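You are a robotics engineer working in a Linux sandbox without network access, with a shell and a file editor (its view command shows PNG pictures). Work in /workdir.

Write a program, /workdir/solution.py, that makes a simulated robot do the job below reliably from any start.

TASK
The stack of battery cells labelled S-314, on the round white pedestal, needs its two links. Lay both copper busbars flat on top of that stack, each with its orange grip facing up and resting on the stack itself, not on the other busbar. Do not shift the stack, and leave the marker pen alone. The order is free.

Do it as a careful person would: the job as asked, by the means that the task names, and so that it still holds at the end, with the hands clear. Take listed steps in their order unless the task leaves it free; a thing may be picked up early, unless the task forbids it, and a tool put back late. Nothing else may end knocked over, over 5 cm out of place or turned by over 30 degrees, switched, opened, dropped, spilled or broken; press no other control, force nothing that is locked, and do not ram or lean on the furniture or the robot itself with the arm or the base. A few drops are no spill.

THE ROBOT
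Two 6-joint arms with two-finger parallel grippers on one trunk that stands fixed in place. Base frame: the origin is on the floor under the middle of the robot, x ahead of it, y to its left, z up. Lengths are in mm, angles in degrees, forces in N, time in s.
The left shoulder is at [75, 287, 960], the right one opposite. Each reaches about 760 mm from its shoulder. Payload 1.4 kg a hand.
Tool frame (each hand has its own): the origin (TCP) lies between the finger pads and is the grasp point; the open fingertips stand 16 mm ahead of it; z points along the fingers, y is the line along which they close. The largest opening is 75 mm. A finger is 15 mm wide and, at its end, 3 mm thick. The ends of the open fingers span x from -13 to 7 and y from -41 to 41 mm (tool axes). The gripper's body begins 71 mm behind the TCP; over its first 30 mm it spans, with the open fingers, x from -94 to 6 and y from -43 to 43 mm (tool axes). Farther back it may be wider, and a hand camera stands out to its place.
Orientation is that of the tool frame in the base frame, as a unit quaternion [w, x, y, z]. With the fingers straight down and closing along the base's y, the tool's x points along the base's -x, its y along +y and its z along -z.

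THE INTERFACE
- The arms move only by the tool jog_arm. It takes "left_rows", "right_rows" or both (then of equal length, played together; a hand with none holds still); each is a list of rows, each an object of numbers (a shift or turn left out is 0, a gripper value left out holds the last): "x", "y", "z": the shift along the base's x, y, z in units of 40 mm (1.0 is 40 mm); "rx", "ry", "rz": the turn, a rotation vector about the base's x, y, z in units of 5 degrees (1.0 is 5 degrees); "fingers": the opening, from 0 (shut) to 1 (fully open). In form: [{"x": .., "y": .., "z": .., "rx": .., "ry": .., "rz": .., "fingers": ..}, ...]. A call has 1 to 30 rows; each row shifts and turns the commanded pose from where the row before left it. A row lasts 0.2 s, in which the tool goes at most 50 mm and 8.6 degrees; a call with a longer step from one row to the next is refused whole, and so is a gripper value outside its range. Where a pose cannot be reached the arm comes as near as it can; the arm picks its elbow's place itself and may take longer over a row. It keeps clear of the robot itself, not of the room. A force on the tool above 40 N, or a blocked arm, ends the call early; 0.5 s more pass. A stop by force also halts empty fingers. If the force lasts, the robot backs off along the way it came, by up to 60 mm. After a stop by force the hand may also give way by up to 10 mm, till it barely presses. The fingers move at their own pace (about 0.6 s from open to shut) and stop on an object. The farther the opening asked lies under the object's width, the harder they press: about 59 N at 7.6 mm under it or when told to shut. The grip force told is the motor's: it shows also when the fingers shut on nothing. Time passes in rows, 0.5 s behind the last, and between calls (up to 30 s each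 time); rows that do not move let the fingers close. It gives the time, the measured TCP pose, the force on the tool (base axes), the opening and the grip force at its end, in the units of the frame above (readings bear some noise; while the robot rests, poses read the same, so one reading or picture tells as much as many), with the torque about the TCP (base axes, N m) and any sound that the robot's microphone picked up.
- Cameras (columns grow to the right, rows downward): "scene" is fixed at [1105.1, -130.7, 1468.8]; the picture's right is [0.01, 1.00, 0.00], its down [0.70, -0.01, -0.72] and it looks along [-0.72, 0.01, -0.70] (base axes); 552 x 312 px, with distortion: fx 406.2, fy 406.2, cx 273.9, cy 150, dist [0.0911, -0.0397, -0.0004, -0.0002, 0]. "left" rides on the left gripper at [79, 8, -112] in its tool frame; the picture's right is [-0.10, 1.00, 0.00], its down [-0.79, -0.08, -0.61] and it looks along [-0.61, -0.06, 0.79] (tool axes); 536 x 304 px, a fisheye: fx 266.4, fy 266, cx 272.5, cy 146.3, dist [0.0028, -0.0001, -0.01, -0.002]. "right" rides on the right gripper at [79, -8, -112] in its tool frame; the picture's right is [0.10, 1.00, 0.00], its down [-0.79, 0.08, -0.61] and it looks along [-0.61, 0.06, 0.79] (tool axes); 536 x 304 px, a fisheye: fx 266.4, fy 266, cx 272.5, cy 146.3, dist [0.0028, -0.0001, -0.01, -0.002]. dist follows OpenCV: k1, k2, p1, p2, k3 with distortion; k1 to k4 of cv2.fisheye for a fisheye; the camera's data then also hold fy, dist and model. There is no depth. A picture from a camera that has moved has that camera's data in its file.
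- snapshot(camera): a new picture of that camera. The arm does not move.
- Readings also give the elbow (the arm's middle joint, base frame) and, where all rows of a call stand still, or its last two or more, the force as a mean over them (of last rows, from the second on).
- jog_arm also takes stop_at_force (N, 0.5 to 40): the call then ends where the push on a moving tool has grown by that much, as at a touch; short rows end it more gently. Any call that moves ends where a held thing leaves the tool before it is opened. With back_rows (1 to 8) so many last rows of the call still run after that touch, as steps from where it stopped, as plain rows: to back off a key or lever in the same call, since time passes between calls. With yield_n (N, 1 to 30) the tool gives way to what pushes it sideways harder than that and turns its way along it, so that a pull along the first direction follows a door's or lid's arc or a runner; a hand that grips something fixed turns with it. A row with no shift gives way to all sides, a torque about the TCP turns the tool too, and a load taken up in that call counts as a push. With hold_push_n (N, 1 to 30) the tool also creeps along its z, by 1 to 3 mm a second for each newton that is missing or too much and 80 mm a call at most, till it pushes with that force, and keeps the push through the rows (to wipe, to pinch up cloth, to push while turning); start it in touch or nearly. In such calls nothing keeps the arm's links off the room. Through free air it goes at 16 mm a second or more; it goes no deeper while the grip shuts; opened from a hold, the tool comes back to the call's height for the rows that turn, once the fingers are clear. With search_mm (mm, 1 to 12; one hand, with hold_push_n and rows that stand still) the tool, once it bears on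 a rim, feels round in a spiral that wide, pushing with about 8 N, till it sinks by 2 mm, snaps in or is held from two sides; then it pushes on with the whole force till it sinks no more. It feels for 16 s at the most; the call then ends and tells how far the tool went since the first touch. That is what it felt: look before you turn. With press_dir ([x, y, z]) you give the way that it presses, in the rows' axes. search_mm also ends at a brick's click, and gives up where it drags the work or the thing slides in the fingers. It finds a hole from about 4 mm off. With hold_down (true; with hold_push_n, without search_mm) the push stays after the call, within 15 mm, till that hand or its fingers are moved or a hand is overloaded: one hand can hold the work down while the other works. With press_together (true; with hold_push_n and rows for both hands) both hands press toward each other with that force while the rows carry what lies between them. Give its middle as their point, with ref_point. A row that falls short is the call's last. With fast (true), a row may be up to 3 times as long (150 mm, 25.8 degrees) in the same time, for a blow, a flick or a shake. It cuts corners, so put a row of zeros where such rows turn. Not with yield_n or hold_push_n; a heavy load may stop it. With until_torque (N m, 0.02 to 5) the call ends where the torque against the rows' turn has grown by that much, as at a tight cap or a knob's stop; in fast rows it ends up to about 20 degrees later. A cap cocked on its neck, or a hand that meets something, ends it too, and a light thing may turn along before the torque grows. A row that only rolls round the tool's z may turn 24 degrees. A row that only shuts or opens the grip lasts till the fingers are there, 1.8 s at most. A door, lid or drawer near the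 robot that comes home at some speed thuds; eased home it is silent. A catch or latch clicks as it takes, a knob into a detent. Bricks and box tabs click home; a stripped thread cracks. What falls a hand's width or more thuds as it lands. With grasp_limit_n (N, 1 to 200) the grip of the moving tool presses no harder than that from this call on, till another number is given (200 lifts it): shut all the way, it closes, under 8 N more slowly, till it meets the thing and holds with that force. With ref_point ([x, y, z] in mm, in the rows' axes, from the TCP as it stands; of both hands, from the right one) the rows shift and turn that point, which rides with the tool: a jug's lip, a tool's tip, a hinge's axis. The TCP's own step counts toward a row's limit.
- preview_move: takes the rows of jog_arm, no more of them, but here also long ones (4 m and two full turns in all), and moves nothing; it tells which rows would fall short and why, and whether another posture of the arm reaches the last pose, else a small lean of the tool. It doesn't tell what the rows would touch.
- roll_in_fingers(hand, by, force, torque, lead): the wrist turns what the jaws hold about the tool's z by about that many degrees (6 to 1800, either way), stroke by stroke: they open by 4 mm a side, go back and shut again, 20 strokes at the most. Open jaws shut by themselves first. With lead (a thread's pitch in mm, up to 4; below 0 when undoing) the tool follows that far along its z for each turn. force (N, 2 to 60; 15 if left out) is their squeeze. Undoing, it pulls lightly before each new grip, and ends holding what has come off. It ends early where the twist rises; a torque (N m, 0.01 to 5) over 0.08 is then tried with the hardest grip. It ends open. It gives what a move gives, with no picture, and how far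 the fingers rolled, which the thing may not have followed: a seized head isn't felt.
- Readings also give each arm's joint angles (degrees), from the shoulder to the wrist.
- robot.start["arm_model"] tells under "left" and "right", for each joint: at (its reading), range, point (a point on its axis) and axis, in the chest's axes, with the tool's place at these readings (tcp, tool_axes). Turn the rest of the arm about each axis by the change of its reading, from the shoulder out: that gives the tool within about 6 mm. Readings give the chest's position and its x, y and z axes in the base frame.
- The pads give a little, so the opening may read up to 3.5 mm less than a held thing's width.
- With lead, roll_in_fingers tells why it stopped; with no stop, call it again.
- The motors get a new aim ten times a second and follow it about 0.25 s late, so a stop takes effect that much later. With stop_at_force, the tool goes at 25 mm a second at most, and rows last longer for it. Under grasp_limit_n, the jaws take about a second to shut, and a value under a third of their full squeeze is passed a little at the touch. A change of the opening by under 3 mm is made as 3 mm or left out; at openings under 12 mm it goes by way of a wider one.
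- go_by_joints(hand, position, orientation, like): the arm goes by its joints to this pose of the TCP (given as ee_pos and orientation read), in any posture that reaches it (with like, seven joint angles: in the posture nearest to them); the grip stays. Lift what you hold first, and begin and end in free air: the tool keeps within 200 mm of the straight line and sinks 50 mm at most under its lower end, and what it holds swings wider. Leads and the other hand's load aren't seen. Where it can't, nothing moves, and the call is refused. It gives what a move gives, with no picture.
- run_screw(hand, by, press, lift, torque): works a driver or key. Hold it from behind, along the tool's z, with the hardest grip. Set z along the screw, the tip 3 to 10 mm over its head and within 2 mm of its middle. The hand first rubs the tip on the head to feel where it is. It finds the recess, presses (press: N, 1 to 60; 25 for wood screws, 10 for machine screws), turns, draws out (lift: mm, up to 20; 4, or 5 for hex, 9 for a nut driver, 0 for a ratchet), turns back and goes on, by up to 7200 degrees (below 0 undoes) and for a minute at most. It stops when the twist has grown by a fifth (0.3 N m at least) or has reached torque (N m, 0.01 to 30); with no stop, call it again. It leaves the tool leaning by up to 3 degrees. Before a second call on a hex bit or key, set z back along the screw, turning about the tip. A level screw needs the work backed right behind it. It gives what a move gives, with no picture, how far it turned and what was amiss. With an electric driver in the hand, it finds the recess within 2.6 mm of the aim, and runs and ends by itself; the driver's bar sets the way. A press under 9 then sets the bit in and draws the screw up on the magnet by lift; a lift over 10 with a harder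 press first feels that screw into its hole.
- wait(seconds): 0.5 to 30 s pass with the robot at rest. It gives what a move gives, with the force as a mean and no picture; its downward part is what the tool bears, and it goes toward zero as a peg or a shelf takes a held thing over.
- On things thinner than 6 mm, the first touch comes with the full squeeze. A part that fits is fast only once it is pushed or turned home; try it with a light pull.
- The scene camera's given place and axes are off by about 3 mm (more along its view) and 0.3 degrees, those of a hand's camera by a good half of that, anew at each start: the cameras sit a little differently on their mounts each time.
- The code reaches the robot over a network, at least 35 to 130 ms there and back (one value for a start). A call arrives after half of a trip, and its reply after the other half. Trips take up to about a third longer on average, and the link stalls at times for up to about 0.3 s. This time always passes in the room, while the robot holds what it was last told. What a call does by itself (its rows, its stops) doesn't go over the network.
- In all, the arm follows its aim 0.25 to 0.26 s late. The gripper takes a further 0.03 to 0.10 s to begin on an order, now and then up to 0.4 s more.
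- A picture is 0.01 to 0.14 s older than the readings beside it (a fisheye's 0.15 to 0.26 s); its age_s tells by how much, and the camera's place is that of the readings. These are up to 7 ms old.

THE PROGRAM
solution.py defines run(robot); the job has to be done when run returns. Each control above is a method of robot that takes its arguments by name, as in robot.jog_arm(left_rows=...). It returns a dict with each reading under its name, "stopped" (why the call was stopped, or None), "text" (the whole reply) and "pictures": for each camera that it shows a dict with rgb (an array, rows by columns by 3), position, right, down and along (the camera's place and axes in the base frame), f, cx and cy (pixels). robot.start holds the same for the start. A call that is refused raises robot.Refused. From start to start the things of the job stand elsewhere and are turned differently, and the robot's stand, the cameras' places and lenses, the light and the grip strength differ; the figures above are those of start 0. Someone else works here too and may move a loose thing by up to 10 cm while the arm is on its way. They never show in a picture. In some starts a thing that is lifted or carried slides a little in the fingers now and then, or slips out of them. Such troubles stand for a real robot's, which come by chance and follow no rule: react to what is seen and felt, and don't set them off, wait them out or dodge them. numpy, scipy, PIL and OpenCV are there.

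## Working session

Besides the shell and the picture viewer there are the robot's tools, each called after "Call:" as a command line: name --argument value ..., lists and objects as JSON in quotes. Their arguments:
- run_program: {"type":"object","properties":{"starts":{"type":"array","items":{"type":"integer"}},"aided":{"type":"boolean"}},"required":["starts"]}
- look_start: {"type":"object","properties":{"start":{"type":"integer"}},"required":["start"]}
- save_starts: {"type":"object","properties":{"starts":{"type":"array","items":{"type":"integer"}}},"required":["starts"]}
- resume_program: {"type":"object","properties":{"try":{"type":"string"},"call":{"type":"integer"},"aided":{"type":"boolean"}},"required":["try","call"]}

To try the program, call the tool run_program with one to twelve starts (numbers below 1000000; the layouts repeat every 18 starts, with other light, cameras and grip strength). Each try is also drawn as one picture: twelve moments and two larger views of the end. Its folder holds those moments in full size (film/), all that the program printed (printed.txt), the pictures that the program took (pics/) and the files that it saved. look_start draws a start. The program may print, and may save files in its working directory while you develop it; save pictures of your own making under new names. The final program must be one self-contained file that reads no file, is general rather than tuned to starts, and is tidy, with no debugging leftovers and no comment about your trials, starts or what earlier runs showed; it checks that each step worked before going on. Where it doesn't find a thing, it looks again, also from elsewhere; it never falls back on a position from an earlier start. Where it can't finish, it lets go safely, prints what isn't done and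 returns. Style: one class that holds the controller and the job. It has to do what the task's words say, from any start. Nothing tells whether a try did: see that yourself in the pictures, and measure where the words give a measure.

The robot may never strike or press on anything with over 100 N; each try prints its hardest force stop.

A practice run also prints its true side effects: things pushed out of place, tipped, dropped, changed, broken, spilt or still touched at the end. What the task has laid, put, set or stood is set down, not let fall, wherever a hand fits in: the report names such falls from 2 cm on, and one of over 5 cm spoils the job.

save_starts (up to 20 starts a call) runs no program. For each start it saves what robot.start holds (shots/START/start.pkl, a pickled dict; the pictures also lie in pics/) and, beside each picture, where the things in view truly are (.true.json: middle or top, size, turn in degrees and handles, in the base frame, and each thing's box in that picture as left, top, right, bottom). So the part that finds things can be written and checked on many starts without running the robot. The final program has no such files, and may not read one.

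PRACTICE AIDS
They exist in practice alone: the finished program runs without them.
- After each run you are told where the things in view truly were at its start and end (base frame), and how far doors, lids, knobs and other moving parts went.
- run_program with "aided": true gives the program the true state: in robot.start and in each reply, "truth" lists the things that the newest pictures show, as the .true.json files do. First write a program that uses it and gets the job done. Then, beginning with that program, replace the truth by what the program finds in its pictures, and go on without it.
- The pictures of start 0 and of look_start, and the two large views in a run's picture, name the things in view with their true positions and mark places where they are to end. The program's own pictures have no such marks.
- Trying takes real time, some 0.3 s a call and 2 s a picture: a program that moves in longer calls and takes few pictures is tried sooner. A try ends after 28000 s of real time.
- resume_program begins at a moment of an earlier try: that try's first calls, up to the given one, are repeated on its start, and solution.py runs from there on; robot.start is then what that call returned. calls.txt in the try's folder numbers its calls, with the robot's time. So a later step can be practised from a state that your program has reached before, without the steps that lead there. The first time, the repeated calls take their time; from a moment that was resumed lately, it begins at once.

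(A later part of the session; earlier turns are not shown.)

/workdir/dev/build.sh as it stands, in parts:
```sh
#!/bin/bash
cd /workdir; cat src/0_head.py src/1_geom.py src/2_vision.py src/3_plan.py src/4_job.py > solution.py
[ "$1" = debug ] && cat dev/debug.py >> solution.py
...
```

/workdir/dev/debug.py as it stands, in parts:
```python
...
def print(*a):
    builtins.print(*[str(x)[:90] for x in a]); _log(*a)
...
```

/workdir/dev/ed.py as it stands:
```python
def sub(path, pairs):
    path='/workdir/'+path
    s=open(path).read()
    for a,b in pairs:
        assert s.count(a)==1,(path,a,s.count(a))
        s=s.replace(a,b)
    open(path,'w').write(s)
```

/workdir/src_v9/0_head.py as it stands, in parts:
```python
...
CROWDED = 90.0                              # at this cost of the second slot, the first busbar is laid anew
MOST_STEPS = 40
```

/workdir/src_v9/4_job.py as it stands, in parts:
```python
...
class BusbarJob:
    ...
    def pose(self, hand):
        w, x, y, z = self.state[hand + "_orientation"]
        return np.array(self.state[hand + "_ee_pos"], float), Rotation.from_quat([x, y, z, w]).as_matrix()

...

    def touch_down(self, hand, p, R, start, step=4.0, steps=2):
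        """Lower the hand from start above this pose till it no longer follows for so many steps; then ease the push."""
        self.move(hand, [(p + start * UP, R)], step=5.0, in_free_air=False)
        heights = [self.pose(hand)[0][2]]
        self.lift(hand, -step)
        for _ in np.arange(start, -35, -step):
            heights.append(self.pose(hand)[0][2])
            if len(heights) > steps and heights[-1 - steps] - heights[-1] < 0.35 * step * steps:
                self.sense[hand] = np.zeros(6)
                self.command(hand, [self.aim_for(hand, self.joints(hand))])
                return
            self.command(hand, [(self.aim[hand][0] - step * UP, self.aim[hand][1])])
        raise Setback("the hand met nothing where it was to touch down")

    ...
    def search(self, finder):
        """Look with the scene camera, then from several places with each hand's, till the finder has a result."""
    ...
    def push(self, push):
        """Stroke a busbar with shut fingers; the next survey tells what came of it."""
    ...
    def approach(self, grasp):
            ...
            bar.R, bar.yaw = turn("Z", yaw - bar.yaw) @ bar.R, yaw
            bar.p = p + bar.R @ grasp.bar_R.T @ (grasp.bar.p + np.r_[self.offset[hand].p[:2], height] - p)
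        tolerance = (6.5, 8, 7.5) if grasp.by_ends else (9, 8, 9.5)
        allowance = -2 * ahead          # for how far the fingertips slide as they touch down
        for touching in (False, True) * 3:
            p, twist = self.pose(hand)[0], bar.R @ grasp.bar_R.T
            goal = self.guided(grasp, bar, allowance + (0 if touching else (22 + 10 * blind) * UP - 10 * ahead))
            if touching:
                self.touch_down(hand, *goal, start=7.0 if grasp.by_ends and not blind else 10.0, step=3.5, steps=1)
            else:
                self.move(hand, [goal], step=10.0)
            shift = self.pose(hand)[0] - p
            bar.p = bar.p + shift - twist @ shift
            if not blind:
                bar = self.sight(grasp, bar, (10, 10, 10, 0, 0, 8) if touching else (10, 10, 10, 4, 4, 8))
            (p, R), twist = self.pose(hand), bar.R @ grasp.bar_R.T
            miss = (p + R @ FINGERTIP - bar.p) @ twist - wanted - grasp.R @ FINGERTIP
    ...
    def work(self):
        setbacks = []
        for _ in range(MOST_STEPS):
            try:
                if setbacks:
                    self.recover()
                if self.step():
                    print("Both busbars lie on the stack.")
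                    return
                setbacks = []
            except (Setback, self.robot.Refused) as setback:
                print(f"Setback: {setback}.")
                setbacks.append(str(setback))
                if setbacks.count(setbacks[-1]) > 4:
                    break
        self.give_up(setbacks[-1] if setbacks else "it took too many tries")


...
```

```bash
cd /workdir; cat > dev/depth.py <<'E'
import glob,re,sys,numpy as np
rows=[]
for d in sorted(glob.glob('/workdir/runs/*')):
    n=int(d.split('/')[-1][:3])
    if n<int(sys.argv[1]): continue
    try: L=open(d+'/log.txt').read().splitlines()
    except: continue
    cur=None
    for i,l in enumerate(L):
        if 'choose_grasp' in l: cur=dict(ends='ends=True' in l,run=d[-13:],t=l.split()[0],state=0,tilt=int(re.search(r'tilt (\d+)',l)[1]),cost=float(re.search(r'cost (\S+)',l)[1]))
        elif cur is None: continue
        elif ' touch_down' in l and cur['state']<2: cur['state']=1;cur['err']=float(re.search(r'err \[(.*?)\]',l)[1].split()[2]);cur['str']=int(re.search(r'str(\d+)',l)[1])
        elif ' sight' in l and cur['state']==1:
            cur['miss']=[float(x) for x in re.search(r'miss\[(.*?)\]',l)[1].split()];cur['roll']=int(re.search(r' r(-?\d+) m',l)[1])
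        elif 'check_hold' in l and 'miss' in cur:
            cur['state']=2;cur.setdefault('hold',[float(x) for x in re.search(r'\[(.*?)\]',l)[1].split()])
        elif 'left the tool' in l and 'miss' in cur: cur['out']='lift' if cur['state']==1 else 'carry';rows.append(cur);cur=None
        elif ('let_go' in l) and 'miss' in cur: cur['out']='ok';rows.append(cur);cur=None
for ends in (True,False):
    print('by ends',ends)
    for lo,hi in ((-9,1),(1,2.5),(2.5,4),(4,5.5),(5.5,7),(7,12)):
        r=[x for x in rows if x['ends']==ends and lo<=x['miss'][2]<hi and x['roll']==0]
        print('  miss z',lo,hi,len(r),{k:sum(x['out']==k for x in r) for k in ('ok','lift','carry')},'mean stretch %.0f'%np.mean([x['str'] for x in r] or [0]))
for x in rows:
    if x['out']!='ok' and len(sys.argv)>2: print(x)
E
python3 dev/depth.py 30; grep -nE "^(22[5-9]|23[0-5]) " runs/054_start5081/cmd.txt | cut -c1-230
```

```text
by ends True
  miss z -9 1 51 {'ok': 43, 'lift': 6, 'carry': 2} mean stretch 402
  miss z 1 2.5 66 {'ok': 49, 'lift': 10, 'carry': 7} mean stretch 439
  miss z 2.5 4 96 {'ok': 82, 'lift': 9, 'carry': 5} mean stretch 445
  miss z 4 5.5 96 {'ok': 81, 'lift': 8, 'carry': 7} mean stretch 454
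  miss z 5.5 7 49 {'ok': 40, 'lift': 6, 'carry': 3} mean stretch 449
  miss z 7 12 6 {'ok': 3, 'lift': 2, 'carry': 1} mean stretch 460
by ends False
  miss z -9 1 13 {'ok': 12, 'lift': 0, 'carry': 1} mean stretch 387
  miss z 1 2.5 30 {'ok': 23, 'lift': 4, 'carry': 3} mean stretch 393
  miss z 2.5 4 17 {'ok': 14, 'lift': 3, 'carry': 0} mean stretch 404
  miss z 4 5.5 20 {'ok': 19, 'lift': 0, 'carry': 1} mean stretch 439
  miss z 5.5 7 14 {'ok': 13, 'lift': 0, 'carry': 1} mean stretch 446
  miss z 7 12 16 {'ok': 11, 'lift': 2, 'carry': 3} mean stretch 454
90:225 move/approach/take/step/work right p [633.6  31.5 793.5] lead [ 0.7 -0.9 -7.3] q [31.5 70.  48.9 12.5 -6.9 -4.4] qa-q [ 1.4 -1.4  0.6] bias [ 0.3 -0.7 -0.1] F [-7.3, -4.2, 1.4] [670 50 777 y23 t0] [776 -57 868 y124 t0]
91:227 move/touch_down/approach/take right p [644.7  37.3 784.4] lead [ 0.6 -1.6 -7.1] q [31.5 76.7 37.1 17.9 -7.1 -4.1] qa-q [ 1.4 -1.6  0.8] bias [ 0.3 -0.7 -0. ] F [-7.3, -3.0, 1.2] [670 50 777 y23 t0] [776 -57 868 y124 t0]
92:228 move/lift/touch_down/approach right p [646.   37.8 783.2] lead [  0.3  -1.5 -11.1] q [31.4 77.3 36.4 17.9 -7.  -4. ] qa-q [ 1.2  0.  -1. ] bias [ 0.3 -0.7 -0. ] F [-8.0, -4.3, 2.0] [670 50 777 y23 t0] [776 -57 868 y124 t0]
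93:229 touch_down/approach/take/step right p [646.5  38.9 785. ] lead [1.4 0.1 0.2] q [31.5 77.3 36.1 17.9 -7.1 -4. ] qa-q [ 0.3 -0.5 -0. ] bias [ 0.3 -0.7 -0. ] F [1.3, 1.0, -0.1] [670 50 777 y23 t0] [776 -57 868 y124 t0]
94:230 take/step/work/run/<module> right p [647.2  38.9 786.9] lead [ 0.7  0.1 -1.7] q [31.5 77.4 35.3 18.5 -7.1 -4. ] qa-q [ 0.1  0.3 -0.6] bias [ 0.3 -0.7 -0. ] F [4.1, 2.9, -0.7] [670 51 777 y22 t0] [776 -57 868 y124 t0]
95:232 move/lift/take/step/work right p [646.1  37.8 821. ] lead [ 4.6  3.2 18. ] q [31.4 74.6 33.  24.  -6.9 -4. ] qa-q [-1.4  0.  -0.5] bias [ 0.3 -0.7 -0. ] F [10.5, 6.5, -3.3] [668 50 810 y22 t1] [776 -57 868 y124 t0]
96:235 recover/work/run/<module>/_run_code right p [611.6  24.7 817.2] lead [0.  0.  0.1] q [ 33.1  63.2  55.5  15.7 -13.  -10.6] qa-q [-0. -0.  0.] bias [ 0.3 -0.7 -0.1] F [-5.8, -3.7, -1.7] [635 40 777 y31 t0] [776 -57 868 y124 
```

```bash
cd /workdir; cat > /tmp/e1.py <<'E'
exec(open('dev/ed.py').read())
sub('src/4_job.py',[
('''    def touch_down(self, hand, p, R, start, step=4.0, steps=2):
        """Lower the hand from start above this pose till it no longer follows for so many steps; then ease the push."""
''','''    def touch_down(self, hand, p, R, start, gently=False):
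        """Lower the hand from start above this pose till it no longer follows for two steps; then ease the push.

        Going gently, one step is enough where the hand is about as low as expected.
        """
        step = 3.5 if gently else 4.0
'''),
('''            heights.append(self.pose(hand)[0][2])
            if len''','''            heights.append(self.pose(hand)[0][2])
            steps = 1 if gently and heights[-1] < p[2] + 3.5 else 2
            if len'''),
('step=3.5, steps=1)','gently=True)'),
])
E
python3 /tmp/e1.py; dev/build.sh debug
```

```text
1478 solution.py
```

Call:
run_program --starts '[5081,5092,5093,5094,5095,5096,5097,5098,5099,5100,5101,5102]' --aided true

```text
start 5081: the program ran to its end; ended at 285 s after 195 calls; force stops 0; side effects: none; picture: runs/055_start5081/film.png
truly, at the start (base frame, mm): copper busbar middle [670.0, 50.0, 777.0], turned 23.0 degrees; cell stack middle [786.0, -48.0, 818.0], turned -134.0 degrees; copper busbar middle [508.0, 44.0, 777.0], turned -121.0 degrees
truly, at the end (base frame, mm): copper busbar middle [747.0, -79.0, 873.0], turned -57.0 degrees; cell stack middle [786.0, -48.0, 818.0], turned -134.0 degrees; copper busbar middle [781.0, -60.0, 868.0], turned -60.0 degrees
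Setback: something has been moved.
Setback: stopped in row 11 (right hand): the held thing left the tool; the commanded pose 
Both busbars lie on the stack.

start 5092: the program ran to its end; ended at 183 s after 121 calls; force stops 0; side effects: none; picture: runs/055_start5092/film.png
truly, at the start (base frame, mm): copper busbar middle [500.0, -63.0, 777.0], turned -20.0 degrees; cell stack middle [716.0, 52.0, 818.0], turned -133.0 degrees; copper busbar middle [536.0, 144.0, 777.0], turned -16.0 degrees
truly, at the end (base frame, mm): copper busbar middle [707.0, 45.0, 868.0], turned -45.0 degrees; cell stack middle [716.0, 52.0, 818.0], turned -133.0 degrees; copper busbar middle [678.0, 11.0, 873.0], turned -39.0 degrees
Setback: something has been moved.
Setback: stopped in row 5 (left hand): the held thing left the tool; the commanded pose is
Both busbars lie on the stack.

start 5093: the program ran to its end; ended at 148 s after 105 calls; force stops 0; side effects: none; picture: runs/055_start5093/film.png
truly, at the start (base frame, mm): copper busbar middle [583.0, 76.0, 777.0], turned -32.0 degrees; cell stack middle [631.0, -97.0, 818.0], turned -180.0 degrees; copper busbar middle [433.0, 75.0, 777.0], turned 176.0 degrees; marker pen middle [660.0, 189.0, 779.0], turned -135.0 degrees
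truly, at the end (base frame, mm): copper busbar middle [611.0, -101.0, 868.0], turned -84.0 degrees; cell stack middle [631.0, -97.0, 818.0], turned -180.0 degrees; copper busbar middle [651.0, -96.0, 868.0], turned 96.0 degrees
Both busbars lie on the stack.

start 5094: the program ran to its end; ended at 300 s after 210 calls; force stops 0; side effects: none; picture: runs/055_start5094/film.png
truly, at the start (base frame, mm): copper busbar middle [622.0, -148.0, 777.0], turned 113.0 degrees; cell stack middle [767.0, -100.0, 818.0], turned 161.0 degrees; copper busbar middle [506.0, 136.0, 777.0], turned 58.0 degrees; marker pen middle [665.0, 100.0, 779.0], turned -135.0 degrees
truly, at the end (base frame, mm): copper busbar middle [753.0, -98.0, 868.0], turned 83.0 degrees; cell stack middle [767.0, -100.0, 818.0], turned 161.0 degrees; copper busbar middle [717.0, -90.0, 873.0], turned 80.0 degrees
Setback: stopped in row 10 (right hand): the held thing left the tool; the commanded pose 
Setback: the busbar lies another way up than it seemed from afar.
Setback: the busbar is not where it was seen.
Setback: the busbar is not where it was seen.
Setback: the busbar is not where it was seen.
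Both busbars lie on the stack.

start 5095: the program ran to its end; ended at 172 s after 128 calls; force stops 0; side effects: none; picture: runs/055_start5095/film.png
truly, at the start (base frame, mm): copper busbar middle [535.0, 85.0, 777.0], turned -167.0 degrees; cell stack middle [650.0, -109.0, 818.0], turned 56.0 degrees; copper busbar middle [593.0, 160.0, 777.0], turned -15.0 degrees
truly, at the end (base frame, mm): copper busbar middle [662.0, -93.0, 868.0], turned -35.0 degrees; cell stack middle [650.0, -109.0, 818.0], turned 56.0 degrees; copper busbar middle [640.0, -126.0, 868.0], turned -37.0 degrees
Both busbars lie on the stack.

start 5096: the program ran to its end; ended at 128 s after 88 calls; force stops 0; side effects: none; picture: runs/055_start5096/film.png
truly, at the start (base frame, mm): copper busbar middle [483.0, -42.0, 777.0], turned 127.0 degrees; cell stack middle [692.0, -13.0, 818.0], turned 99.0 degrees; copper busbar middle [559.0, 112.0, 777.0], turned 170.0 degrees; marker pen middle [667.0, 181.0, 779.0], turned -135.0 degrees
truly, at the end (base frame, mm): copper busbar middle [694.0, -2.0, 871.0], turned 114.0 degrees; cell stack middle [692.0, -13.0, 818.0], turned 99.0 degrees; copper busbar middle [670.0, -34.0, 871.0], turned 115.0 degrees
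Setback: the busbar is not where it was seen.
Setback: stopped in row 11 (left hand): the held thing left the tool; the commanded pose i
Both busbars lie on the stack.

start 5097: the program ran to its end; ended at 155 s after 107 calls; force stops 0; side effects: none; picture: runs/055_start5097/film.png
truly, at the start (base frame, mm): copper busbar middle [491.0, -65.0, 777.0], turned 124.0 degrees; cell stack middle [790.0, -177.0, 818.0], turned -176.0 degrees; copper busbar middle [469.0, 33.0, 777.0], turned -131.0 degrees
truly, at the end (base frame, mm): copper busbar middle [781.0, -176.0, 868.0], turned 92.0 degrees; cell stack middle [790.0, -177.0, 818.0], turned -176.0 degrees; copper busbar middle [738.0, -185.0, 873.0], turned -88.0 degrees
Setback: something has been moved.
Both busbars lie on the stack.

start 5098: the program ran to its end; ended at 170 s after 128 calls; force stops 0; side effects: none; picture: runs/055_start5098/film.png
truly, at the start (base frame, mm): copper busbar middle [655.0, -211.0, 777.0], turned -141.0 degrees; cell stack middle [808.0, -135.0, 818.0], turned 45.0 degrees; copper busbar middle [579.0, -5.0, 777.0], turned 84.0 degrees
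truly, at the end (base frame, mm): copper busbar middle [764.0, -164.0, 873.0], turned 130.0 degrees; cell stack middle [808.0, -135.0, 818.0], turned 45.0 degrees; copper busbar middle [796.0, -139.0, 868.0], turned 119.0 degrees
Setback: something has been moved.
Both busbars lie on the stack.

start 5099: the program ran to its end; ended at 297 s after 190 calls; force stops 0; side effects: none; picture: runs/055_start5099/film.png
truly, at the start (base frame, mm): copper busbar middle [670.0, 50.0, 777.0], turned 23.0 degrees; cell stack middle [786.0, -48.0, 818.0], turned -134.0 degrees; copper busbar middle [508.0, 44.0, 777.0], turned -121.0 degrees
truly, at the end (base frame, mm): copper busbar middle [733.0, -79.0, 873.0], turned -53.0 degrees; cell stack middle [786.0, -48.0, 818.0], turned -134.0 degrees; copper busbar middle [770.0, -65.0, 868.0], turned -51.0 degrees
Setback: stopped in row 5 (right hand): the held thing left the tool; the commanded pose i
Setback: stopped in row 5 (right hand): the held thing left the tool; the commanded pose i
Setback: stopped in row 11 (right hand): the held thing left the tool; the commanded pose 
Setback: stopped in row 5 (right hand): the held thing left the tool; the commanded pose i
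Both busbars lie on the stack.

start 5100: the program ran to its end; ended at 88 s after 59 calls; force stops 0; side effects: none; picture: runs/055_start5100/film.png
truly, at the start (base frame, mm): copper busbar middle [472.0, -37.0, 777.0], turned -2.0 degrees; cell stack middle [692.0, -27.0, 818.0], turned 27.0 degrees; copper busbar middle [537.0, 60.0, 777.0], turned 85.0 degrees
truly, at the end (base frame, mm): copper busbar middle [669.0, -40.0, 868.0], turned -64.0 degrees; cell stack middle [692.0, -27.0, 818.0], turned 27.0 degrees; copper busbar middle [707.0, -20.0, 868.0], turned 114.0 degrees
Both busbars lie on the stack.

start 5101: the program ran to its end; ended at 129 s after 86 calls; force stops 0; side effects: none; picture: runs/055_start5101/film.png
truly, at the start (base frame, mm): copper busbar middle [530.0, 72.0, 777.0], turned -60.0 degrees; cell stack middle [681.0, -61.0, 818.0], turned 80.0 degrees; copper busbar middle [596.0, 107.0, 777.0], turned 158.0 degrees
truly, at the end (base frame, mm): copper busbar middle [699.0, -51.0, 871.0], turned -82.0 degrees; cell stack middle [681.0, -61.0, 818.0], turned 80.0 degrees; copper busbar middle [659.0, -73.0, 871.0], turned 99.0 degrees
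Both busbars lie on the stack.

start 5102: the program ran to its end; ended at 403 s after 264 calls; force stops 0; side effects: none; picture: runs/055_start5102/film.png
truly, at the start (base frame, mm): copper busbar middle [537.0, -99.0, 777.0], turned -158.0 degrees; cell stack middle [760.0, -70.0, 818.0], turned -141.0 degrees; copper busbar middle [624.0, 116.0, 777.0], turned -135.0 degrees
truly, at the end (base frame, mm): copper busbar middle [750.0, -76.0, 868.0], turned 128.0 degrees; cell stack middle [760.0, -70.0, 818.0], turned -141.0 degrees; copper busbar middle [723.0, -106.0, 873.0], turned -51.0 degrees
Setback: something has been moved.
Setback: stopped in row 5 (right hand): the held thing left the tool; the commanded pose i
Setback: stopped in row 5 (left hand): the held thing left the tool; the commanded pose is
Setback: stopped in row 5 (right hand): the held thing left the tool; the commanded pose i
Setback: stopped in row 5 (right hand): the held thing left the tool; the commanded pose i
Setback: stopped in row 5 (right hand): the held thing left the tool; the commanded pose i
Setback: stopped in row 5 (right hand): the held thing left the tool; the commanded pose i
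Both busbars lie on the stack.
```

```bash
cd /workdir; python3 dev/depth.py 55; cut -c1-215 runs/055_start5102/log.txt | grep -vE "aligned|measure_held|correct"
```

```text
by ends True
  miss z -9 1 5 {'ok': 5, 'lift': 0, 'carry': 0} mean stretch 399
  miss z 1 2.5 3 {'ok': 2, 'lift': 1, 'carry': 0} mean stretch 407
  miss z 2.5 4 13 {'ok': 9, 'lift': 2, 'carry': 2} mean stretch 457
  miss z 4 5.5 16 {'ok': 9, 'lift': 6, 'carry': 1} mean stretch 460
  miss z 5.5 7 5 {'ok': 5, 'lift': 0, 'carry': 0} mean stretch 453
  miss z 7 12 0 {'ok': 0, 'lift': 0, 'carry': 0} mean stretch 0
by ends False
  miss z -9 1 0 {'ok': 0, 'lift': 0, 'carry': 0} mean stretch 0
  miss z 1 2.5 3 {'ok': 3, 'lift': 0, 'carry': 0} mean stretch 373
  miss z 2.5 4 3 {'ok': 1, 'lift': 1, 'carry': 1} mean stretch 355
  miss z 4 5.5 3 {'ok': 3, 'lift': 0, 'carry': 0} mean stretch 437
  miss z 5.5 7 3 {'ok': 3, 'lift': 0, 'carry': 0} mean stretch 475
  miss z 7 12 0 {'ok': 0, 'lift': 0, 'carry': 0} mean stretch 0
38 survey stack [760.9 -66. ] y-141 [624.6 120.1 770. ] y47 r0 m0.12 s1.01 | [539.2 -94.4 770. ] y22 r0 m0.07 s1.06 [537 -99 777 y-158 t0] [624 116 777 y-135 t0]
38 choose_grasp right ends=False cost 14 head 22 tilt 45 layer right [537 -99 777 y-158 t0] [624 116 777 y-135 t0]
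Setback: something has been moved.
50 survey stack [760.9 -66. ] y-141 [ 557.2 -165.9  770. ] y19 r0 m0.08 s1.11 | [624.6 120.  770. ] y47 r0 m0.13 s1.01 [555 -171 777 y-161 t0] [624 116 777 y-135 t0]
50 choose_grasp right ends=False cost 14 head 19 tilt 45 layer right [555 -171 777 y-161 t0] [624 116 777 y-135 t0]
55 sight d[ 9.1  1.8 -3.4] E[ 0.9 -3.2 -0.3] miss[-54.2   2.8  50. ] r0 m0.02 str309 [555 -171 777 y-161 t0] [624 116 777 y-135 t0]
58 sight d[11.  -1.7 -2.6] E[ 1.2 -3.6 -0.6] miss[-12.4   4.5  19.7] r0 m0.02 str336 [555 -171 777 y-161 t0] [624 116 777 y-135 t0]
64 touch_down err [ 2.7 -1.7  6.4] str345 [555 -171 777 y-161 t0] [624 116 777 y-135 t0]
64 sight d[12.  -0.8 -1.7] E[ 1.2 -3.6 -0.8] miss[-2.1 -3.2  5.1] r0 m0.02 str347 [555 -171 777 y-161 t0] [624 116 777 y-135 t0]
67 check_hold [13.  -1.2 18.5] rot[-65.1   4.5 -60.3] w24.1 [553 -175 809 y-163 t1] [624 116 777 y-135 t0]
70 check_hold [14.1 -1.5 15.3] rot[-65.2   4.3 -60.1] w24.1 [592 -156 812 y156 t2] [624 116 777 y-135 t0]
70 hover [ 604. -160.  770.] y336 tilt 49 cost 16 err [-4.9  0.8 -2.3] [592 -156 812 y156 t2] [624 116 777 y-135 t0]
78 touch_down err [4.1 1.8 0.4] str420 [600 -154 779 y156 t2] [624 116 777 y-135 t0]
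80 let_go  [600 -153 777 y157 t0] [624 116 777 y-135 t0]
86 survey stack [760.9 -66. ] y-141 [624.6 120.  770. ] y47 r0 m0.13 s1.01 | [ 601.4 -148.6  770. ] y158 r0 m0.08 s1.09 [600 -153 777 y157 t0] [624 116 777 y-135 t0]
86 choose_grasp right ends=True cost 9 head 428 tilt 45 layer right [600 -153 777 y157 t0] [624 116 777 y-135 t0]
93 sight d[ 1.9 -2.2  2. ] E[ 0.6  2.6 -0.4] miss[-50.3   2.   37. ] r0 m0.11 str447 [600 -153 777 y157 t0] [624 116 777 y-135 t0]
95 sight d[ 0.8 -0.3  0.4] E[ 0.4  3.1 -1. ] miss[-13.7  -2.   24.5] r0 m0.12 str468 [600 -153 777 y157 t0] [624 116 777 y-135 t0]
100 touch_down err [-1.6 -0.7  4.6] str466 [600 -153 777 y157 t0] [624 116 777 y-135 t0]
100 sight d[ 1.5 -2.3  1.4] E[0.4 3.1 0.2] miss[-0.6  2.8  4.3] r0 m0.20 str467 [600 -153 777 y157 t0] [624 116 777 y-135 t0]
104 check_hold [10.1 -1.4 21.5] rot[-0.5 -0.5 -1.7] w43.0 [597 -154 814 y157 t1] [624 116 777 y-135 t0]
109 check_hold [10.8 -1.4 19.9] rot[ 0.4 -1.7 -1.3] w43.0 [744 -78 902 y128 t31] [624 116 777 y-135 t0]
109 hover [751.2 -73.9 861. ] y-51 tilt 74 cost 8 err [-3.6 -2.5 -5.6] [744 -78 902 y128 t31] [624 116 777 y-135 t0]
116 touch_down err [ 0.9 -2.6  1.3] str491 [748 -78 874 y128 t32] [624 116 777 y-135 t0]
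120 let_go  [750 -76 868 y128 t0] [624 116 777 y-135 t0]
127 survey stack [761.2 -65.7] y-141 [749.7 -73.3 863.5] y127 r0 m0.07 s1.07 mg13 way[ 16.9 -30.7 -41.9] laid=True | [624.6 120.  770. ] y47 r0 m0.13 s1.01 [750 -76 868 y128 t0] [624 116 777 y-135 t0]
127 survey stack [761.2 -65.7] y-141 [749.6 -73.3 863.5] y127 r0 m0.07 s1.07 mg13 way[ 16.8 -30.7 -41.7] laid=True | [624.6 120.  770. ] y47 r0 m0.13 s1.01 [750 -76 868 y128 t0] [624 116 777 y-135 t0]
127 choose_grasp left ends=True cost 16 head 317 tilt 45 layer right [750 -76 868 y128 t0] [624 116 777 y-135 t0]
135 sight d[  5.2 -10.7   6.7] E[ 3.8  3.  -3.4] miss[-60.6  -0.4  32. ] r0 m0.05 str406 [750 -76 868 y128 t0] [624 116 777 y-135 t0]
137 sight d[ 4.8 -9.8  5.7] E[ 3.6  3.8 -4. ] miss[-12.    0.7  25.5] r0 m0.05 str453 [750 -76 868 y128 t0] [624 116 777 y-135 t0]
142 touch_down err [1.3 1.8 0.8] str461 [750 -76 868 y128 t0] [624 116 777 y-135 t0]
142 sight d[ 3.6 -8.6  6.7] E[ 3.6  3.8 -3.6] miss[0.9 1.5 0.6] r0 m0.06 str463 [750 -76 868 y128 t0] [624 116 777 y-135 t0]
145 check_hold [ 9.8 -0.6 18.3] rot[ 3.1 -3.5 -2.3] w42.8 [750 -76 868 y128 t0] [622 119 808 y-134 t1]
149 check_hold [ 9.2 -0.  18.4] rot[ 2.6 -3.8 -2.5] w42.8 [750 -76 868 y128 t0] [560 25 808 y-93 t3]
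149 hover [564.  20. 770.] y264 tilt 42 cost 12 err [-0.3 -0.9 -3.9] [750 -76 868 y128 t0] [560 25 808 y-93 t3]
155 touch_down err [ 0.3 -2.3  2.4] str445 [750 -76 868 y128 t0] [561 23 778 y-94 t2]
158 let_go  [750 -76 868 y128 t0] [561 22 777 y-94 t0]
164 survey stack [761.2 -65.7] y-141 [749.7 -73.3 863.5] y127 r0 m0.07 s1.07 mg13 way[ 16.9 -30.8 -41.9] laid=True | [561.6  26.1 770. ] y85 r0 m0.09 s1.02 [750 -76 868 y128 t0] [561 22 777 y-94 t0]
164 choose_grasp right ends=True cost 4 head 355 tilt 45 layer right [750 -76 868 y128 t0] [561 22 777 y-94 t0]
171 sight d[ 3.9 -1.4 -3.1] E[2.  4.4 0.6] miss[-57.9   5.4  41.9] r0 m0.08 str440 [750 -76 868 y128 t0] [561 22 777 y-94 t0]
174 sight d[ 3.6 -3.8 -1.6] E[2.2 4.8 0.9] miss[-10.2   0.5  26.6] r0 m0.07 str470 [750 -76 868 y128 t0] [561 22 777 y-94 t0]
180 touch_down err [3.4 0.1 5.2] str474 [750 -76 868 y128 t0] [561 22 777 y-93 t0]
180 sight d[ 3.6 -3.8  0. ] E[2.2 4.8 1.9] miss[ 3.5 -0.7  4.8] r0 m0.15 str474 [750 -76 868 y128 t0] [561 22 777 y-93 t0]
Setback: stopped in row 5 (right hand): the held thing left the tool; the commanded pose is now the measured one.
191 survey stack [761.2 -65.7] y-141 [749.7 -73.2 863.5] y127 r0 m0.07 s1.07 mg13 way[ 16.9 -30.8 -41.9] laid=True | [584.8  30.4 770. ] y80 r0 m0.11 s1.02 [750 -76 868 y128 t0] [583 26 777 y-99 t0]
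191 choose_grasp left ends=True cost 15 head 350 tilt 45 layer right [750 -76 868 y128 t0] [583 26 777 y-99 t0]
197 sight d[  3.1 -10.9   7.4] E[ 1.6  3.  -1.3] miss[-56.3   8.6  34.1] r0 m0.04 str393 [750 -76 868 y128 t0] [583 26 777 y-99 t0]
200 sight d[ 3.5 -7.3  6.3] E[ 1.5  3.5 -1.3] miss[-11.1  -2.9  24.9] r0 m0.04 str449 [750 -76 868 y128 t0] [583 26 777 y-99 t0]
205 touch_down err [ 2.8 -1.7  1.4] str454 [750 -76 868 y128 t0] [584 26 777 y-99 t0]
205 sight d[ 2.2 -7.9  7.3] E[ 1.5  3.5 -1.3] miss[ 3.8 -0.7  1.3] r0 m0.05 str455 [750 -76 868 y128 t0] [584 26 777 y-99 t0]
Setback: stopped in row 5 (left hand): the held thing left the tool; the commanded pose is now the measured one.
216 survey stack [761.2 -65.7] y-141 [749.7 -73.3 863.5] y127 r0 m0.07 s1.07 mg13 way[ 16.8 -30.8 -41.8] laid=True | [608.1  29.9 770. ] y78 r0 m0.11 s1.02 [750 -76 868 y128 t0] [607 26 777 y-101 t0]
216 choose_grasp left ends=True cost 15 head 348 tilt 45 layer right [750 -76 868 y128 t0] [607 26 777 y-101 t0]
223 sight d[  3.8 -10.2   7.4] E[ 1.5  2.9 -1.8] miss[-54.8   8.1  35.2] r0 m0.04 str413 [750 -76 868 y128 t0] [607 26 777 y-101 t0]
226 sight d[ 3.7 -6.9  6.9] E[ 1.5  3.3 -1.6] miss[-11.1  -1.3  25. ] r0 m0.04 str465 [750 -76 868 y128 t0] [607 26 777 y-101 t0]
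232 touch_down err [3.7 0.8 0.8] str472 [750 -76 868 y128 t0] [607 25 777 y-100 t0]
232 sight d[ 3.2 -7.2  7.8] E[ 1.5  3.4 -1.3] miss[3.5 1.5 0.6] r0 m0.05 str472 [750 -76 868 y128 t0] [607 25 777 y-100 t0]
236 check_hold [11.2  0.8 16.3] rot[ 0.9 -1.8 -0.7] w42.8 [750 -76 868 y128 t0] [607 29 809 y-101 t1]
238 check_hold [10.6  0.9 16.8] rot[ 0.4 -2.1 -0.8] w42.8 [750 -76 868 y128 t0] [558 4 809 y-94 t0]
238 hover [564.   0. 770.] y264 tilt 43 cost 11 err [-1.8 -1.3 -2.8] [750 -76 868 y128 t0] [558 4 809 y-94 t0]
245 touch_down err [-0.7 -0.9  0.1] str447 [750 -76 868 y128 t0] [559 4 777 y-94 t1]
248 let_go  [750 -76 868 y128 t0] [559 4 777 y-94 t0]
254 survey stack [761.2 -65.7] y-141 [749.7 -73.2 863.5] y127 r0 m0.07 s1.07 mg13 way[ 16.9 -30.9 -41.9] laid=True | [560.5   7.5 770. ] y85 r0 m0.09 s1.03 [750 -76 868 y128 t0] [559 4 777 y-94 t0]
254 choose_grasp right ends=True cost 4 head 355 tilt 45 layer right [750 -76 868 y128 t0] [559 4 777 y-94 t0]
260 sight d[ 3.3 -0.8 -3.1] E[1.9 4.8 0.1] miss[-59.8   4.   41. ] r0 m0.05 str426 [750 -76 868 y128 t0] [559 4 777 y-94 t0]
263 sight d[ 3.6 -4.  -1.8] E[2.2 4.9 0.6] miss[-11.4   2.3  24.3] r0 m0.05 str460 [750 -76 868 y128 t0] [559 4 777 y-94 t0]
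269 touch_down err [7.2 4.9 6.1] str462 [750 -76 868 y128 t0] [560 4 777 y-93 t0]
269 sight d[ 4.1 -3.6 -0.3] E[2.2 4.9 1.6] miss[6.5 4.3 6.1] r0 m0.11 str464 [750 -76 868 y128 t0] [560 4 777 y-93 t0]
270 sight d[ 3.7 -1.4 -0.5] E[2.1 4.9 1.5] miss[-18.4  -0.9  20.8] r0 m0.05 str452 [750 -76 868 y128 t0] [560 4 777 y-93 t0]
275 touch_down err [-0.9 -0.   2.6] str460 [750 -76 868 y128 t0] [560 4 777 y-93 t0]
275 sight d[ 4.1 -3.  -0.8] E[2.1 4.9 1.9] miss[-5.7  0.5  3.9] r0 m0.10 str459 [750 -76 868 y128 t0] [560 4 777 y-93 t0]
Setback: stopped in row 5 (right hand): the held thing left the tool; the commanded pose is now the measured one.
285 survey stack [761.2 -65.7] y-141 [749.7 -73.3 863.5] y127 r0 m0.07 s1.07 mg13 way[ 16.9 -30.8 -41.9] laid=True | [555.2  10.1 770. ] y87 r0 m0.09 s1.03 [750 -76 868 y128 t0] [554 6 777 y-93 t0]
285 choose_grasp right ends=True cost 4 head 357 tilt 45 layer right [750 -76 868 y128 t0] [554 6 777 y-93 t0]
292 sight d[ 3.3 -1.2 -2.8] E[2.  5.  0.3] miss[-56.5   5.5  38.4] r0 m0.05 str421 [750 -76 868 y128 t0] [554 6 777 y-93 t0]
294 sight d[ 3.1 -4.1 -1.7] E[2.3 5.1 0.7] miss[-10.5   0.9  24.7] r0 m0.05 str456 [750 -76 868 y128 t0] [554 6 777 y-93 t0]
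299 touch_down err [1.3 1.8 4.9] str458 [750 -76 868 y128 t0] [554 6 777 y-92 t0]
299 sight d[ 3.1 -3.7 -0.5] E[2.3 5.1 1.6] miss[1.2 0.4 4.6] r0 m0.10 str460 [750 -76 868 y128 t0] [554 6 777 y-92 t0]
Setback: stopped in row 5 (right hand): the held thing left the tool; the commanded pose is now the measured one.
310 survey stack [761.2 -65.7] y-141 [749.6 -73.4 863.5] y127 r0 m0.07 s1.07 mg13 way[ 16.9 -30.7 -41.8] laid=True | [581.2   5.8 770. ] y91 r0 m0.11 s1.02 [750 -76 868 y128 t0] [580 1 777 y-88 t0]
310 choose_grasp right ends=True cost 3 head 361 tilt 45 layer right [750 -76 868 y128 t0] [580 1 777 y-88 t0]
317 sight d[ 4.7 -1.1 -2.6] E[2.  5.1 0.8] miss[-59.9   4.   38.9] r0 m0.05 str425 [750 -76 868 y128 t0] [580 1 777 y-88 t0]
319 sight d[ 3.7 -4.2 -1.3] E[2.3 5.5 1.4] miss[-8.6 -1.  24.9] r0 m0.06 str470 [750 -76 868 y128 t0] [580 1 777 y-88 t0]
325 touch_down err [ 3.4 -2.6  5.1] str473 [750 -76 868 y128 t0] [580 1 777 y-87 t0]
325 sight d[ 5.4 -4.2  0.7] E[2.2 5.5 2.5] miss[ 1.7 -3.7  4.1] r0 m0.08 str473 [750 -76 868 y128 t0] [580 1 777 y-87 t0]
Setback: stopped in row 5 (right hand): the held thing left the tool; the commanded pose is now the measured one.
336 survey stack [761.2 -65.7] y-141 [749.6 -73.2 863.5] y127 r0 m0.07 s1.07 mg13 way[ 16.8 -30.8 -41.8] laid=True | [578.9  -1.4 770. ] y92 r0 m0.10 s1.02 [750 -76 868 y128 t0] [577 -6 777 y-87 t0]
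336 choose_grasp right ends=True cost 2 head 362 tilt 45 layer right [750 -76 868 y128 t0] [577 -6 777 y-87 t0]
343 sight d[ 5.2 -2.6 -2.7] E[2.  5.3 1.1] miss[-58.1   6.6  43.2] r0 m0.05 str421 [750 -76 868 y128 t0] [577 -6 777 y-87 t0]
346 sight d[ 3.5 -4.2 -1.1] E[2.3 5.5 1.9] miss[-8.2 -3.1 24.3] r0 m0.06 str463 [750 -76 868 y128 t0] [577 -6 777 y-87 t0]
352 touch_down err [ 4.8 -3.6  5.2] str466 [750 -76 868 y128 t0] [578 -6 777 y-86 t0]
352 sight d[ 4.1 -4.3  0.3] E[2.3 5.5 3. ] miss[ 4.  -4.9  5. ] r0 m0.08 str467 [750 -76 868 y128 t0] [578 -6 777 y-86 t0]
Setback: stopped in row 5 (right hand): the held thing left the tool; the commanded pose is now the measured one.
363 survey stack [761.2 -65.7] y-141 [749.6 -73.3 863.5] y127 r0 m0.07 s1.07 mg13 way[ 16.8 -30.7 -41.8] laid=True | [600.3 -13.3 770. ] y88 r0 m0.11 s1.03 [750 -76 868 y128 t0] [599 -18 777 y-92 t0]
363 choose_grasp right ends=True cost 3 head 358 tilt 45 layer right [750 -76 868 y128 t0] [599 -18 777 y-92 t0]
370 sight d[ 4.7 -2.8 -2.2] E[2.3 5.2 1.6] miss[-57.2   6.2  37.2] r0 m0.05 str436 [750 -76 868 y128 t0] [599 -18 777 y-92 t0]
372 sight d[ 4.3 -4.7 -0.9] E[2.5 5.7 1.6] miss[-11.6  -1.2  24.2] r0 m0.05 str476 [750 -76 868 y128 t0] [599 -18 777 y-92 t0]
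377 touch_down err [1.6 1.9 4.2] str482 [750 -76 868 y128 t0] [600 -17 777 y-91 t0]
377 sight d[ 4.6 -5.  -0.1] E[2.4 5.7 2.4] miss[1.4 1.  4.5] r0 m0.07 str483 [750 -76 868 y128 t0] [600 -17 777 y-91 t0]
380 check_hold [12.5 -2.6 21.9] rot[ 0.5 -3.5 -2.5] w42.8 [750 -76 868 y128 t0] [598 -19 811 y-91 t1]
386 check_hold [12.4 -2.  21.4] rot[ 1.6 -5.  -2.1] w42.8 [750 -76 868 y128 t0] [716 -106 907 y-51 t24]
386 hover [ 723. -102.  866.] y-51 tilt 66 cost 8 err [-2.  -0.5 -6.2] [750 -76 868 y128 t0] [716 -106 907 y-51 t24]
393 touch_down err [ 2.1 -0.4  1.1] str487 [750 -76 868 y128 t0] [721 -107 878 y-50 t25]
396 let_go  [750 -76 868 y128 t0] [723 -106 873 y-51 t0]
402 survey stack [760.6 -66.3] y-141 [749.7 -73.3 863.5] y128 r0 m0.06 s0.90 mg13 way[ 18.2 -31.6 -43.1] laid=True | [727.1 -98.6 863.5] y130 r0 m0.04 s0.88 mg11 way[-14.9   1.9 -11.9] laid=True [750 -76 868 y128 t0
402 survey stack [760.5 -66.3] y-141 [749.8 -73.3 863.5] y128 r0 m0.06 s0.90 mg13 way[ 18.3 -31.7 -43.3] laid=True | [727.2 -98.6 863.5] y130 r0 m0.04 s0.88 mg11 way[-14.8   1.8 -11.8] laid=True [750 -76 868 y128 t0
Both busbars lie on the stack.
```

```bash
cd /workdir; cat > /tmp/e1.py <<'E'
exec(open('dev/ed.py').read())
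sub('src/0_head.py',[('MOST_STEPS = 40\n','MOST_STEPS, MOST_REPEATS = 60, 10           # in all, and of one setback in a row\n')])
sub('src/4_job.py',[('setbacks.count(setbacks[-1]) > 4','setbacks.count(setbacks[-1]) >= MOST_REPEATS')])
E
python3 /tmp/e1.py; cut -c1-215 runs/055_start5094/log.txt | grep -vE "aligned|measure_held|correct" | awk '$1>=85 && $1<=240 || /Setback/'; awk '$2>100 && $2<215' runs/055_start5094/calls.txt | grep snap | tr '\n' ' '; ls runs/055_start5094/pics/*.png | xargs -n1 basename | tr '\n' ' '
```

```text
90 survey stack [ 762.  -103.2] y161 [ 748.8 -100.6  863.5] y82 r0 m0.07 s1.09 mg12 way[  9.8 -31.2 -34.3] laid=True | [545.5 -44.2 770. ] y87 r0 m0.08 s1.02 [753 -98 868 y83 t0] [551 -42 777 y86 t0]
90 choose_grasp right ends=True cost 3 head 357 tilt 45 layer right [753 -98 868 y83 t0] [551 -42 777 y86 t0]
96 sight d[10.   7.1  5.7] E[-2.7  3.   2.9] miss[-62.1  -4.8  35. ] r0 m0.05 str376 [753 -98 868 y83 t0] [551 -42 777 y86 t0]
98 sight d[9.2 4.8 4.8] E[-2.7  3.   2.3] miss[-10.5  -0.4  24.9] r0 m0.05 str428 [753 -98 868 y83 t0] [551 -42 777 y86 t0]
104 touch_down err [5.1 3.4 2.6] str431 [753 -98 868 y83 t0] [551 -42 777 y87 t0]
104 sight d[8.3 6.4 5.3] E[-2.7  3.   3.5] miss[5.7 2.7 3.2] r0 m0.09 str432 [753 -98 868 y83 t0] [551 -42 777 y87 t0]
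108 check_hold [14.8  1.1 16.2] rot[-3.7  0.7 -0.2] w42.9 [753 -98 868 y83 t0] [550 -38 809 y88 t0]
Setback: stopped in row 10 (right hand): the held thing left the tool; the commanded pose is now the measured one.
117 survey stack [ 761.9 -103.2] y161 [ 748.8 -100.5  863.5] y83 r0 m0.07 s1.09 mg12 way[  9.7 -31.2 -34.2] laid=True | [527.1  -4.4 770. ] y68 r0 m0.11 s1.01 [753 -98 868 y83 t0] [533 -6 777 y68 t180]
117 choose_grasp right ends=True cost 10 head 338 tilt 45 layer right [753 -98 868 y83 t0] [533 -6 777 y68 t180]
124 sight d[7.3 4.9 4.8] E[-2.2  1.5  2.3] miss[-57.1  -6.6  36.7] r180 m0.06 str448 [753 -98 868 y83 t0] [533 -6 777 y68 t180]
Setback: the busbar lies another way up than it seemed from afar.
132 survey stack [ 762.  -103.2] y161 [ 748.8 -100.5  863.5] y83 r0 m0.07 s1.09 mg12 way[  9.7 -31.2 -34.2] laid=True | [527.1  -4.4 770. ] y-112 r180 m0.11 s1.01 [753 -98 868 y83 t0] [533 -6 777 y68 t180]
132 choose_grasp right ends=False cost 28 head 68 tilt 45 layer right [753 -98 868 y83 t0] [533 -6 777 y68 t180]
138 sight d[10.5  9.7  0.8] E[-2.1  1.   2.6] miss[-63.1   8.4  41.9] r180 m0.02 str373 [753 -98 868 y83 t0] [533 -6 777 y68 t180]
141 sight d[11.5 14.8 -1.4] E[-2.8 -0.8  3.7] miss[-16.1  -1.8  24.6] r180 m0.03 str410 [753 -98 868 y83 t0] [533 -6 777 y68 t180]
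148 touch_down err [6.3 0.4 6.9] str410 [753 -98 868 y83 t0] [533 -6 777 y68 t180]
Setback: the busbar is not where it was seen.
155 survey stack [ 762.  -103.2] y161 [ 748.8 -100.6  863.5] y83 r0 m0.07 s1.09 mg12 way[  9.8 -31.3 -34.2] laid=True | [527.1  -4.4 770. ] y-112 r180 m0.11 s1.01 [753 -98 868 y83 t0] [533 -6 777 y68 t180]
155 choose_grasp right ends=False cost 48 head 68 tilt 45 layer right [753 -98 868 y83 t0] [533 -6 777 y68 t180]
161 sight d[10.7  8.3  1.1] E[-2.   0.9  2.6] miss[-60.7   9.6  42.9] r180 m0.02 str374 [753 -98 868 y83 t0] [533 -6 777 y68 t180]
164 sight d[11.9 14.8 -0.7] E[-3.  -0.8  3.8] miss[-18.5  -1.4  25.1] r180 m0.03 str410 [753 -98 868 y83 t0] [533 -6 777 y68 t180]
170 touch_down err [4.7 1.6 6.1] str410 [753 -98 868 y83 t0] [533 -6 777 y68 t180]
Setback: the busbar is not where it was seen.
178 survey stack [ 762.  -103.2] y161 [ 748.8 -100.4  863.5] y83 r0 m0.07 s1.09 mg12 way[  9.6 -31.1 -34. ] laid=True | [527.1  -4.4 770. ] y-112 r180 m0.11 s1.01 [753 -98 868 y83 t0] [533 -6 777 y68 t180]
178 choose_grasp right ends=False cost 68 head 68 tilt 45 layer right [753 -98 868 y83 t0] [533 -6 777 y68 t180]
184 sight d[10.2  8.9  0.9] E[-1.7  1.1  2.9] miss[-60.9   9.1  42.6] r180 m0.02 str373 [753 -98 868 y83 t0] [533 -6 777 y68 t180]
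186 sight d[12.  15.8 -1.3] E[-2.6 -1.1  3.9] miss[-17.9  -1.4  26.2] r180 m0.03 str411 [753 -98 868 y83 t0] [533 -6 777 y68 t180]
192 touch_down err [4.6 2.  6.9] str411 [753 -98 868 y83 t0] [533 -6 777 y68 t180]
Setback: the busbar is not where it was seen.
199 survey stack [ 762.  -103.2] y161 [ 748.8 -100.6  863.5] y83 r0 m0.07 s1.09 mg12 way[  9.6 -31.2 -34.1] laid=True | [527.1  -4.4 770. ] y-112 r180 m0.11 s1.01 [753 -98 868 y83 t0] [533 -6 777 y68 t180]
199 choose_grasp right ends=False cost 88 head 68 tilt 45 layer right [753 -98 868 y83 t0] [533 -6 777 y68 t180]
206 sight d[10.1 10.4  1. ] E[-2.2  1.2  2.6] miss[-62.1   9.4  40.5] r180 m0.03 str372 [753 -98 868 y83 t0] [533 -6 777 y68 t180]
208 sight d[12.1 15.3 -1. ] E[-3.  -1.1  3.6] miss[-16.3   0.6  24.6] r180 m0.03 str411 [753 -98 868 y83 t0] [533 -6 777 y68 t180]
213 touch_down err [-0.2 -2.1  7.2] str409 [753 -98 868 y83 t0] [533 -6 777 y68 t180]
213 sight d[10.   9.4  1.3] E[-3.  -1.1  3.4] miss[ 1.9 -0.5  4.5] r180 m0.13 str408 [753 -98 868 y83 t0] [533 -6 777 y68 t180]
216 check_hold [-11.3   0.1  39.9] rot[-61.4   1.4 -61.3] w23.8 [753 -98 868 y83 t0] [532 -6 809 y67 t178]
225 check_hold [-8.8  1.7 37. ] rot[-71.8   7.1 -57.2] w23.8 [753 -98 868 y83 t0] [487 -64 844 y113 t69]
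228 check_hold [-6.4  2.2 33.6] rot[-72.8   5.7 -56.8] w23.8 [753 -98 868 y83 t0] [524 -102 852 y124 t79]
228 hover [516. -88. 770.] y276 tilt -56 cost 29 err [ 2.  -2.6  4.6] [753 -98 868 y83 t0] [524 -102 852 y124 t79]
236 touch_down err [-0.8 -0.6  3. ] str481 [753 -98 868 y83 t0] [522 -102 816 y127 t79]
239 let_go  [753 -98 868 y83 t0] [519 -133 777 y95 t0]
77 104.3 s snapshot 80 107.9 s snapshot 84 117.4 s snapshot 86 124.3 s snapshot 87 124.6 s snapshot 89 132.5 s snapshot 91 138.6 s snapshot 92 138.8 s snapshot 94 141.0 s snapshot 101 147.9 s snapshot 104 155.1 s snapshot 106 161.2 s snapshot 107 161.4 s snapshot 109 163.6 s snapshot 116 170.5 s snapshot 119 177.8 s snapshot 121 183.8 s snapshot 122 184.1 s snapshot 124 186.3 s snapshot 130 192.2 s snapshot 133 199.4 s snapshot 135 205.6 s snapshot 136 205.8 s snapshot 138 208.0 s snapshot 143 212.9 s snapshot 000_left.png 000_right.png 000_scene.png 004_scene.png 007_scene.png 008_right.png 010_right.png 017_right.png 021_right.png 024_right.png 025_scene.png 033_scene.png 042_scene.png 047_scene.png 050_scene.png 051_left.png 053_left.png 060_left.png 064_left.png 066_left.png 067_scene.png 079_scene.png 082_scene.png 083_right.png 085_right.png 092_right.png 096_right.png 101_scene.png 104_scene.png 105_right.png 108_scene.png 110_scene.png 111_right.png 113_right.png 121_right.png 125_scene.png 127_scene.png 128_right.png 130_right.png 138_right.png 141_scene.png 143_scene.png 144_right.png 146_right.png 152_right.png 156_scene.png 158_scene.png 159_right.png 161_right.png 166_right.png 170_right.png 173_right.png 174_scene.png 176_right.png 177_scene.png 190_scene.png 192_scene.png 193_right.png 195_right.png 201_right.png 204_right.png 207_right.png 208_scene.png 215_scene.png 224_scene.png 232_scene.png 236_scene.png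 
```

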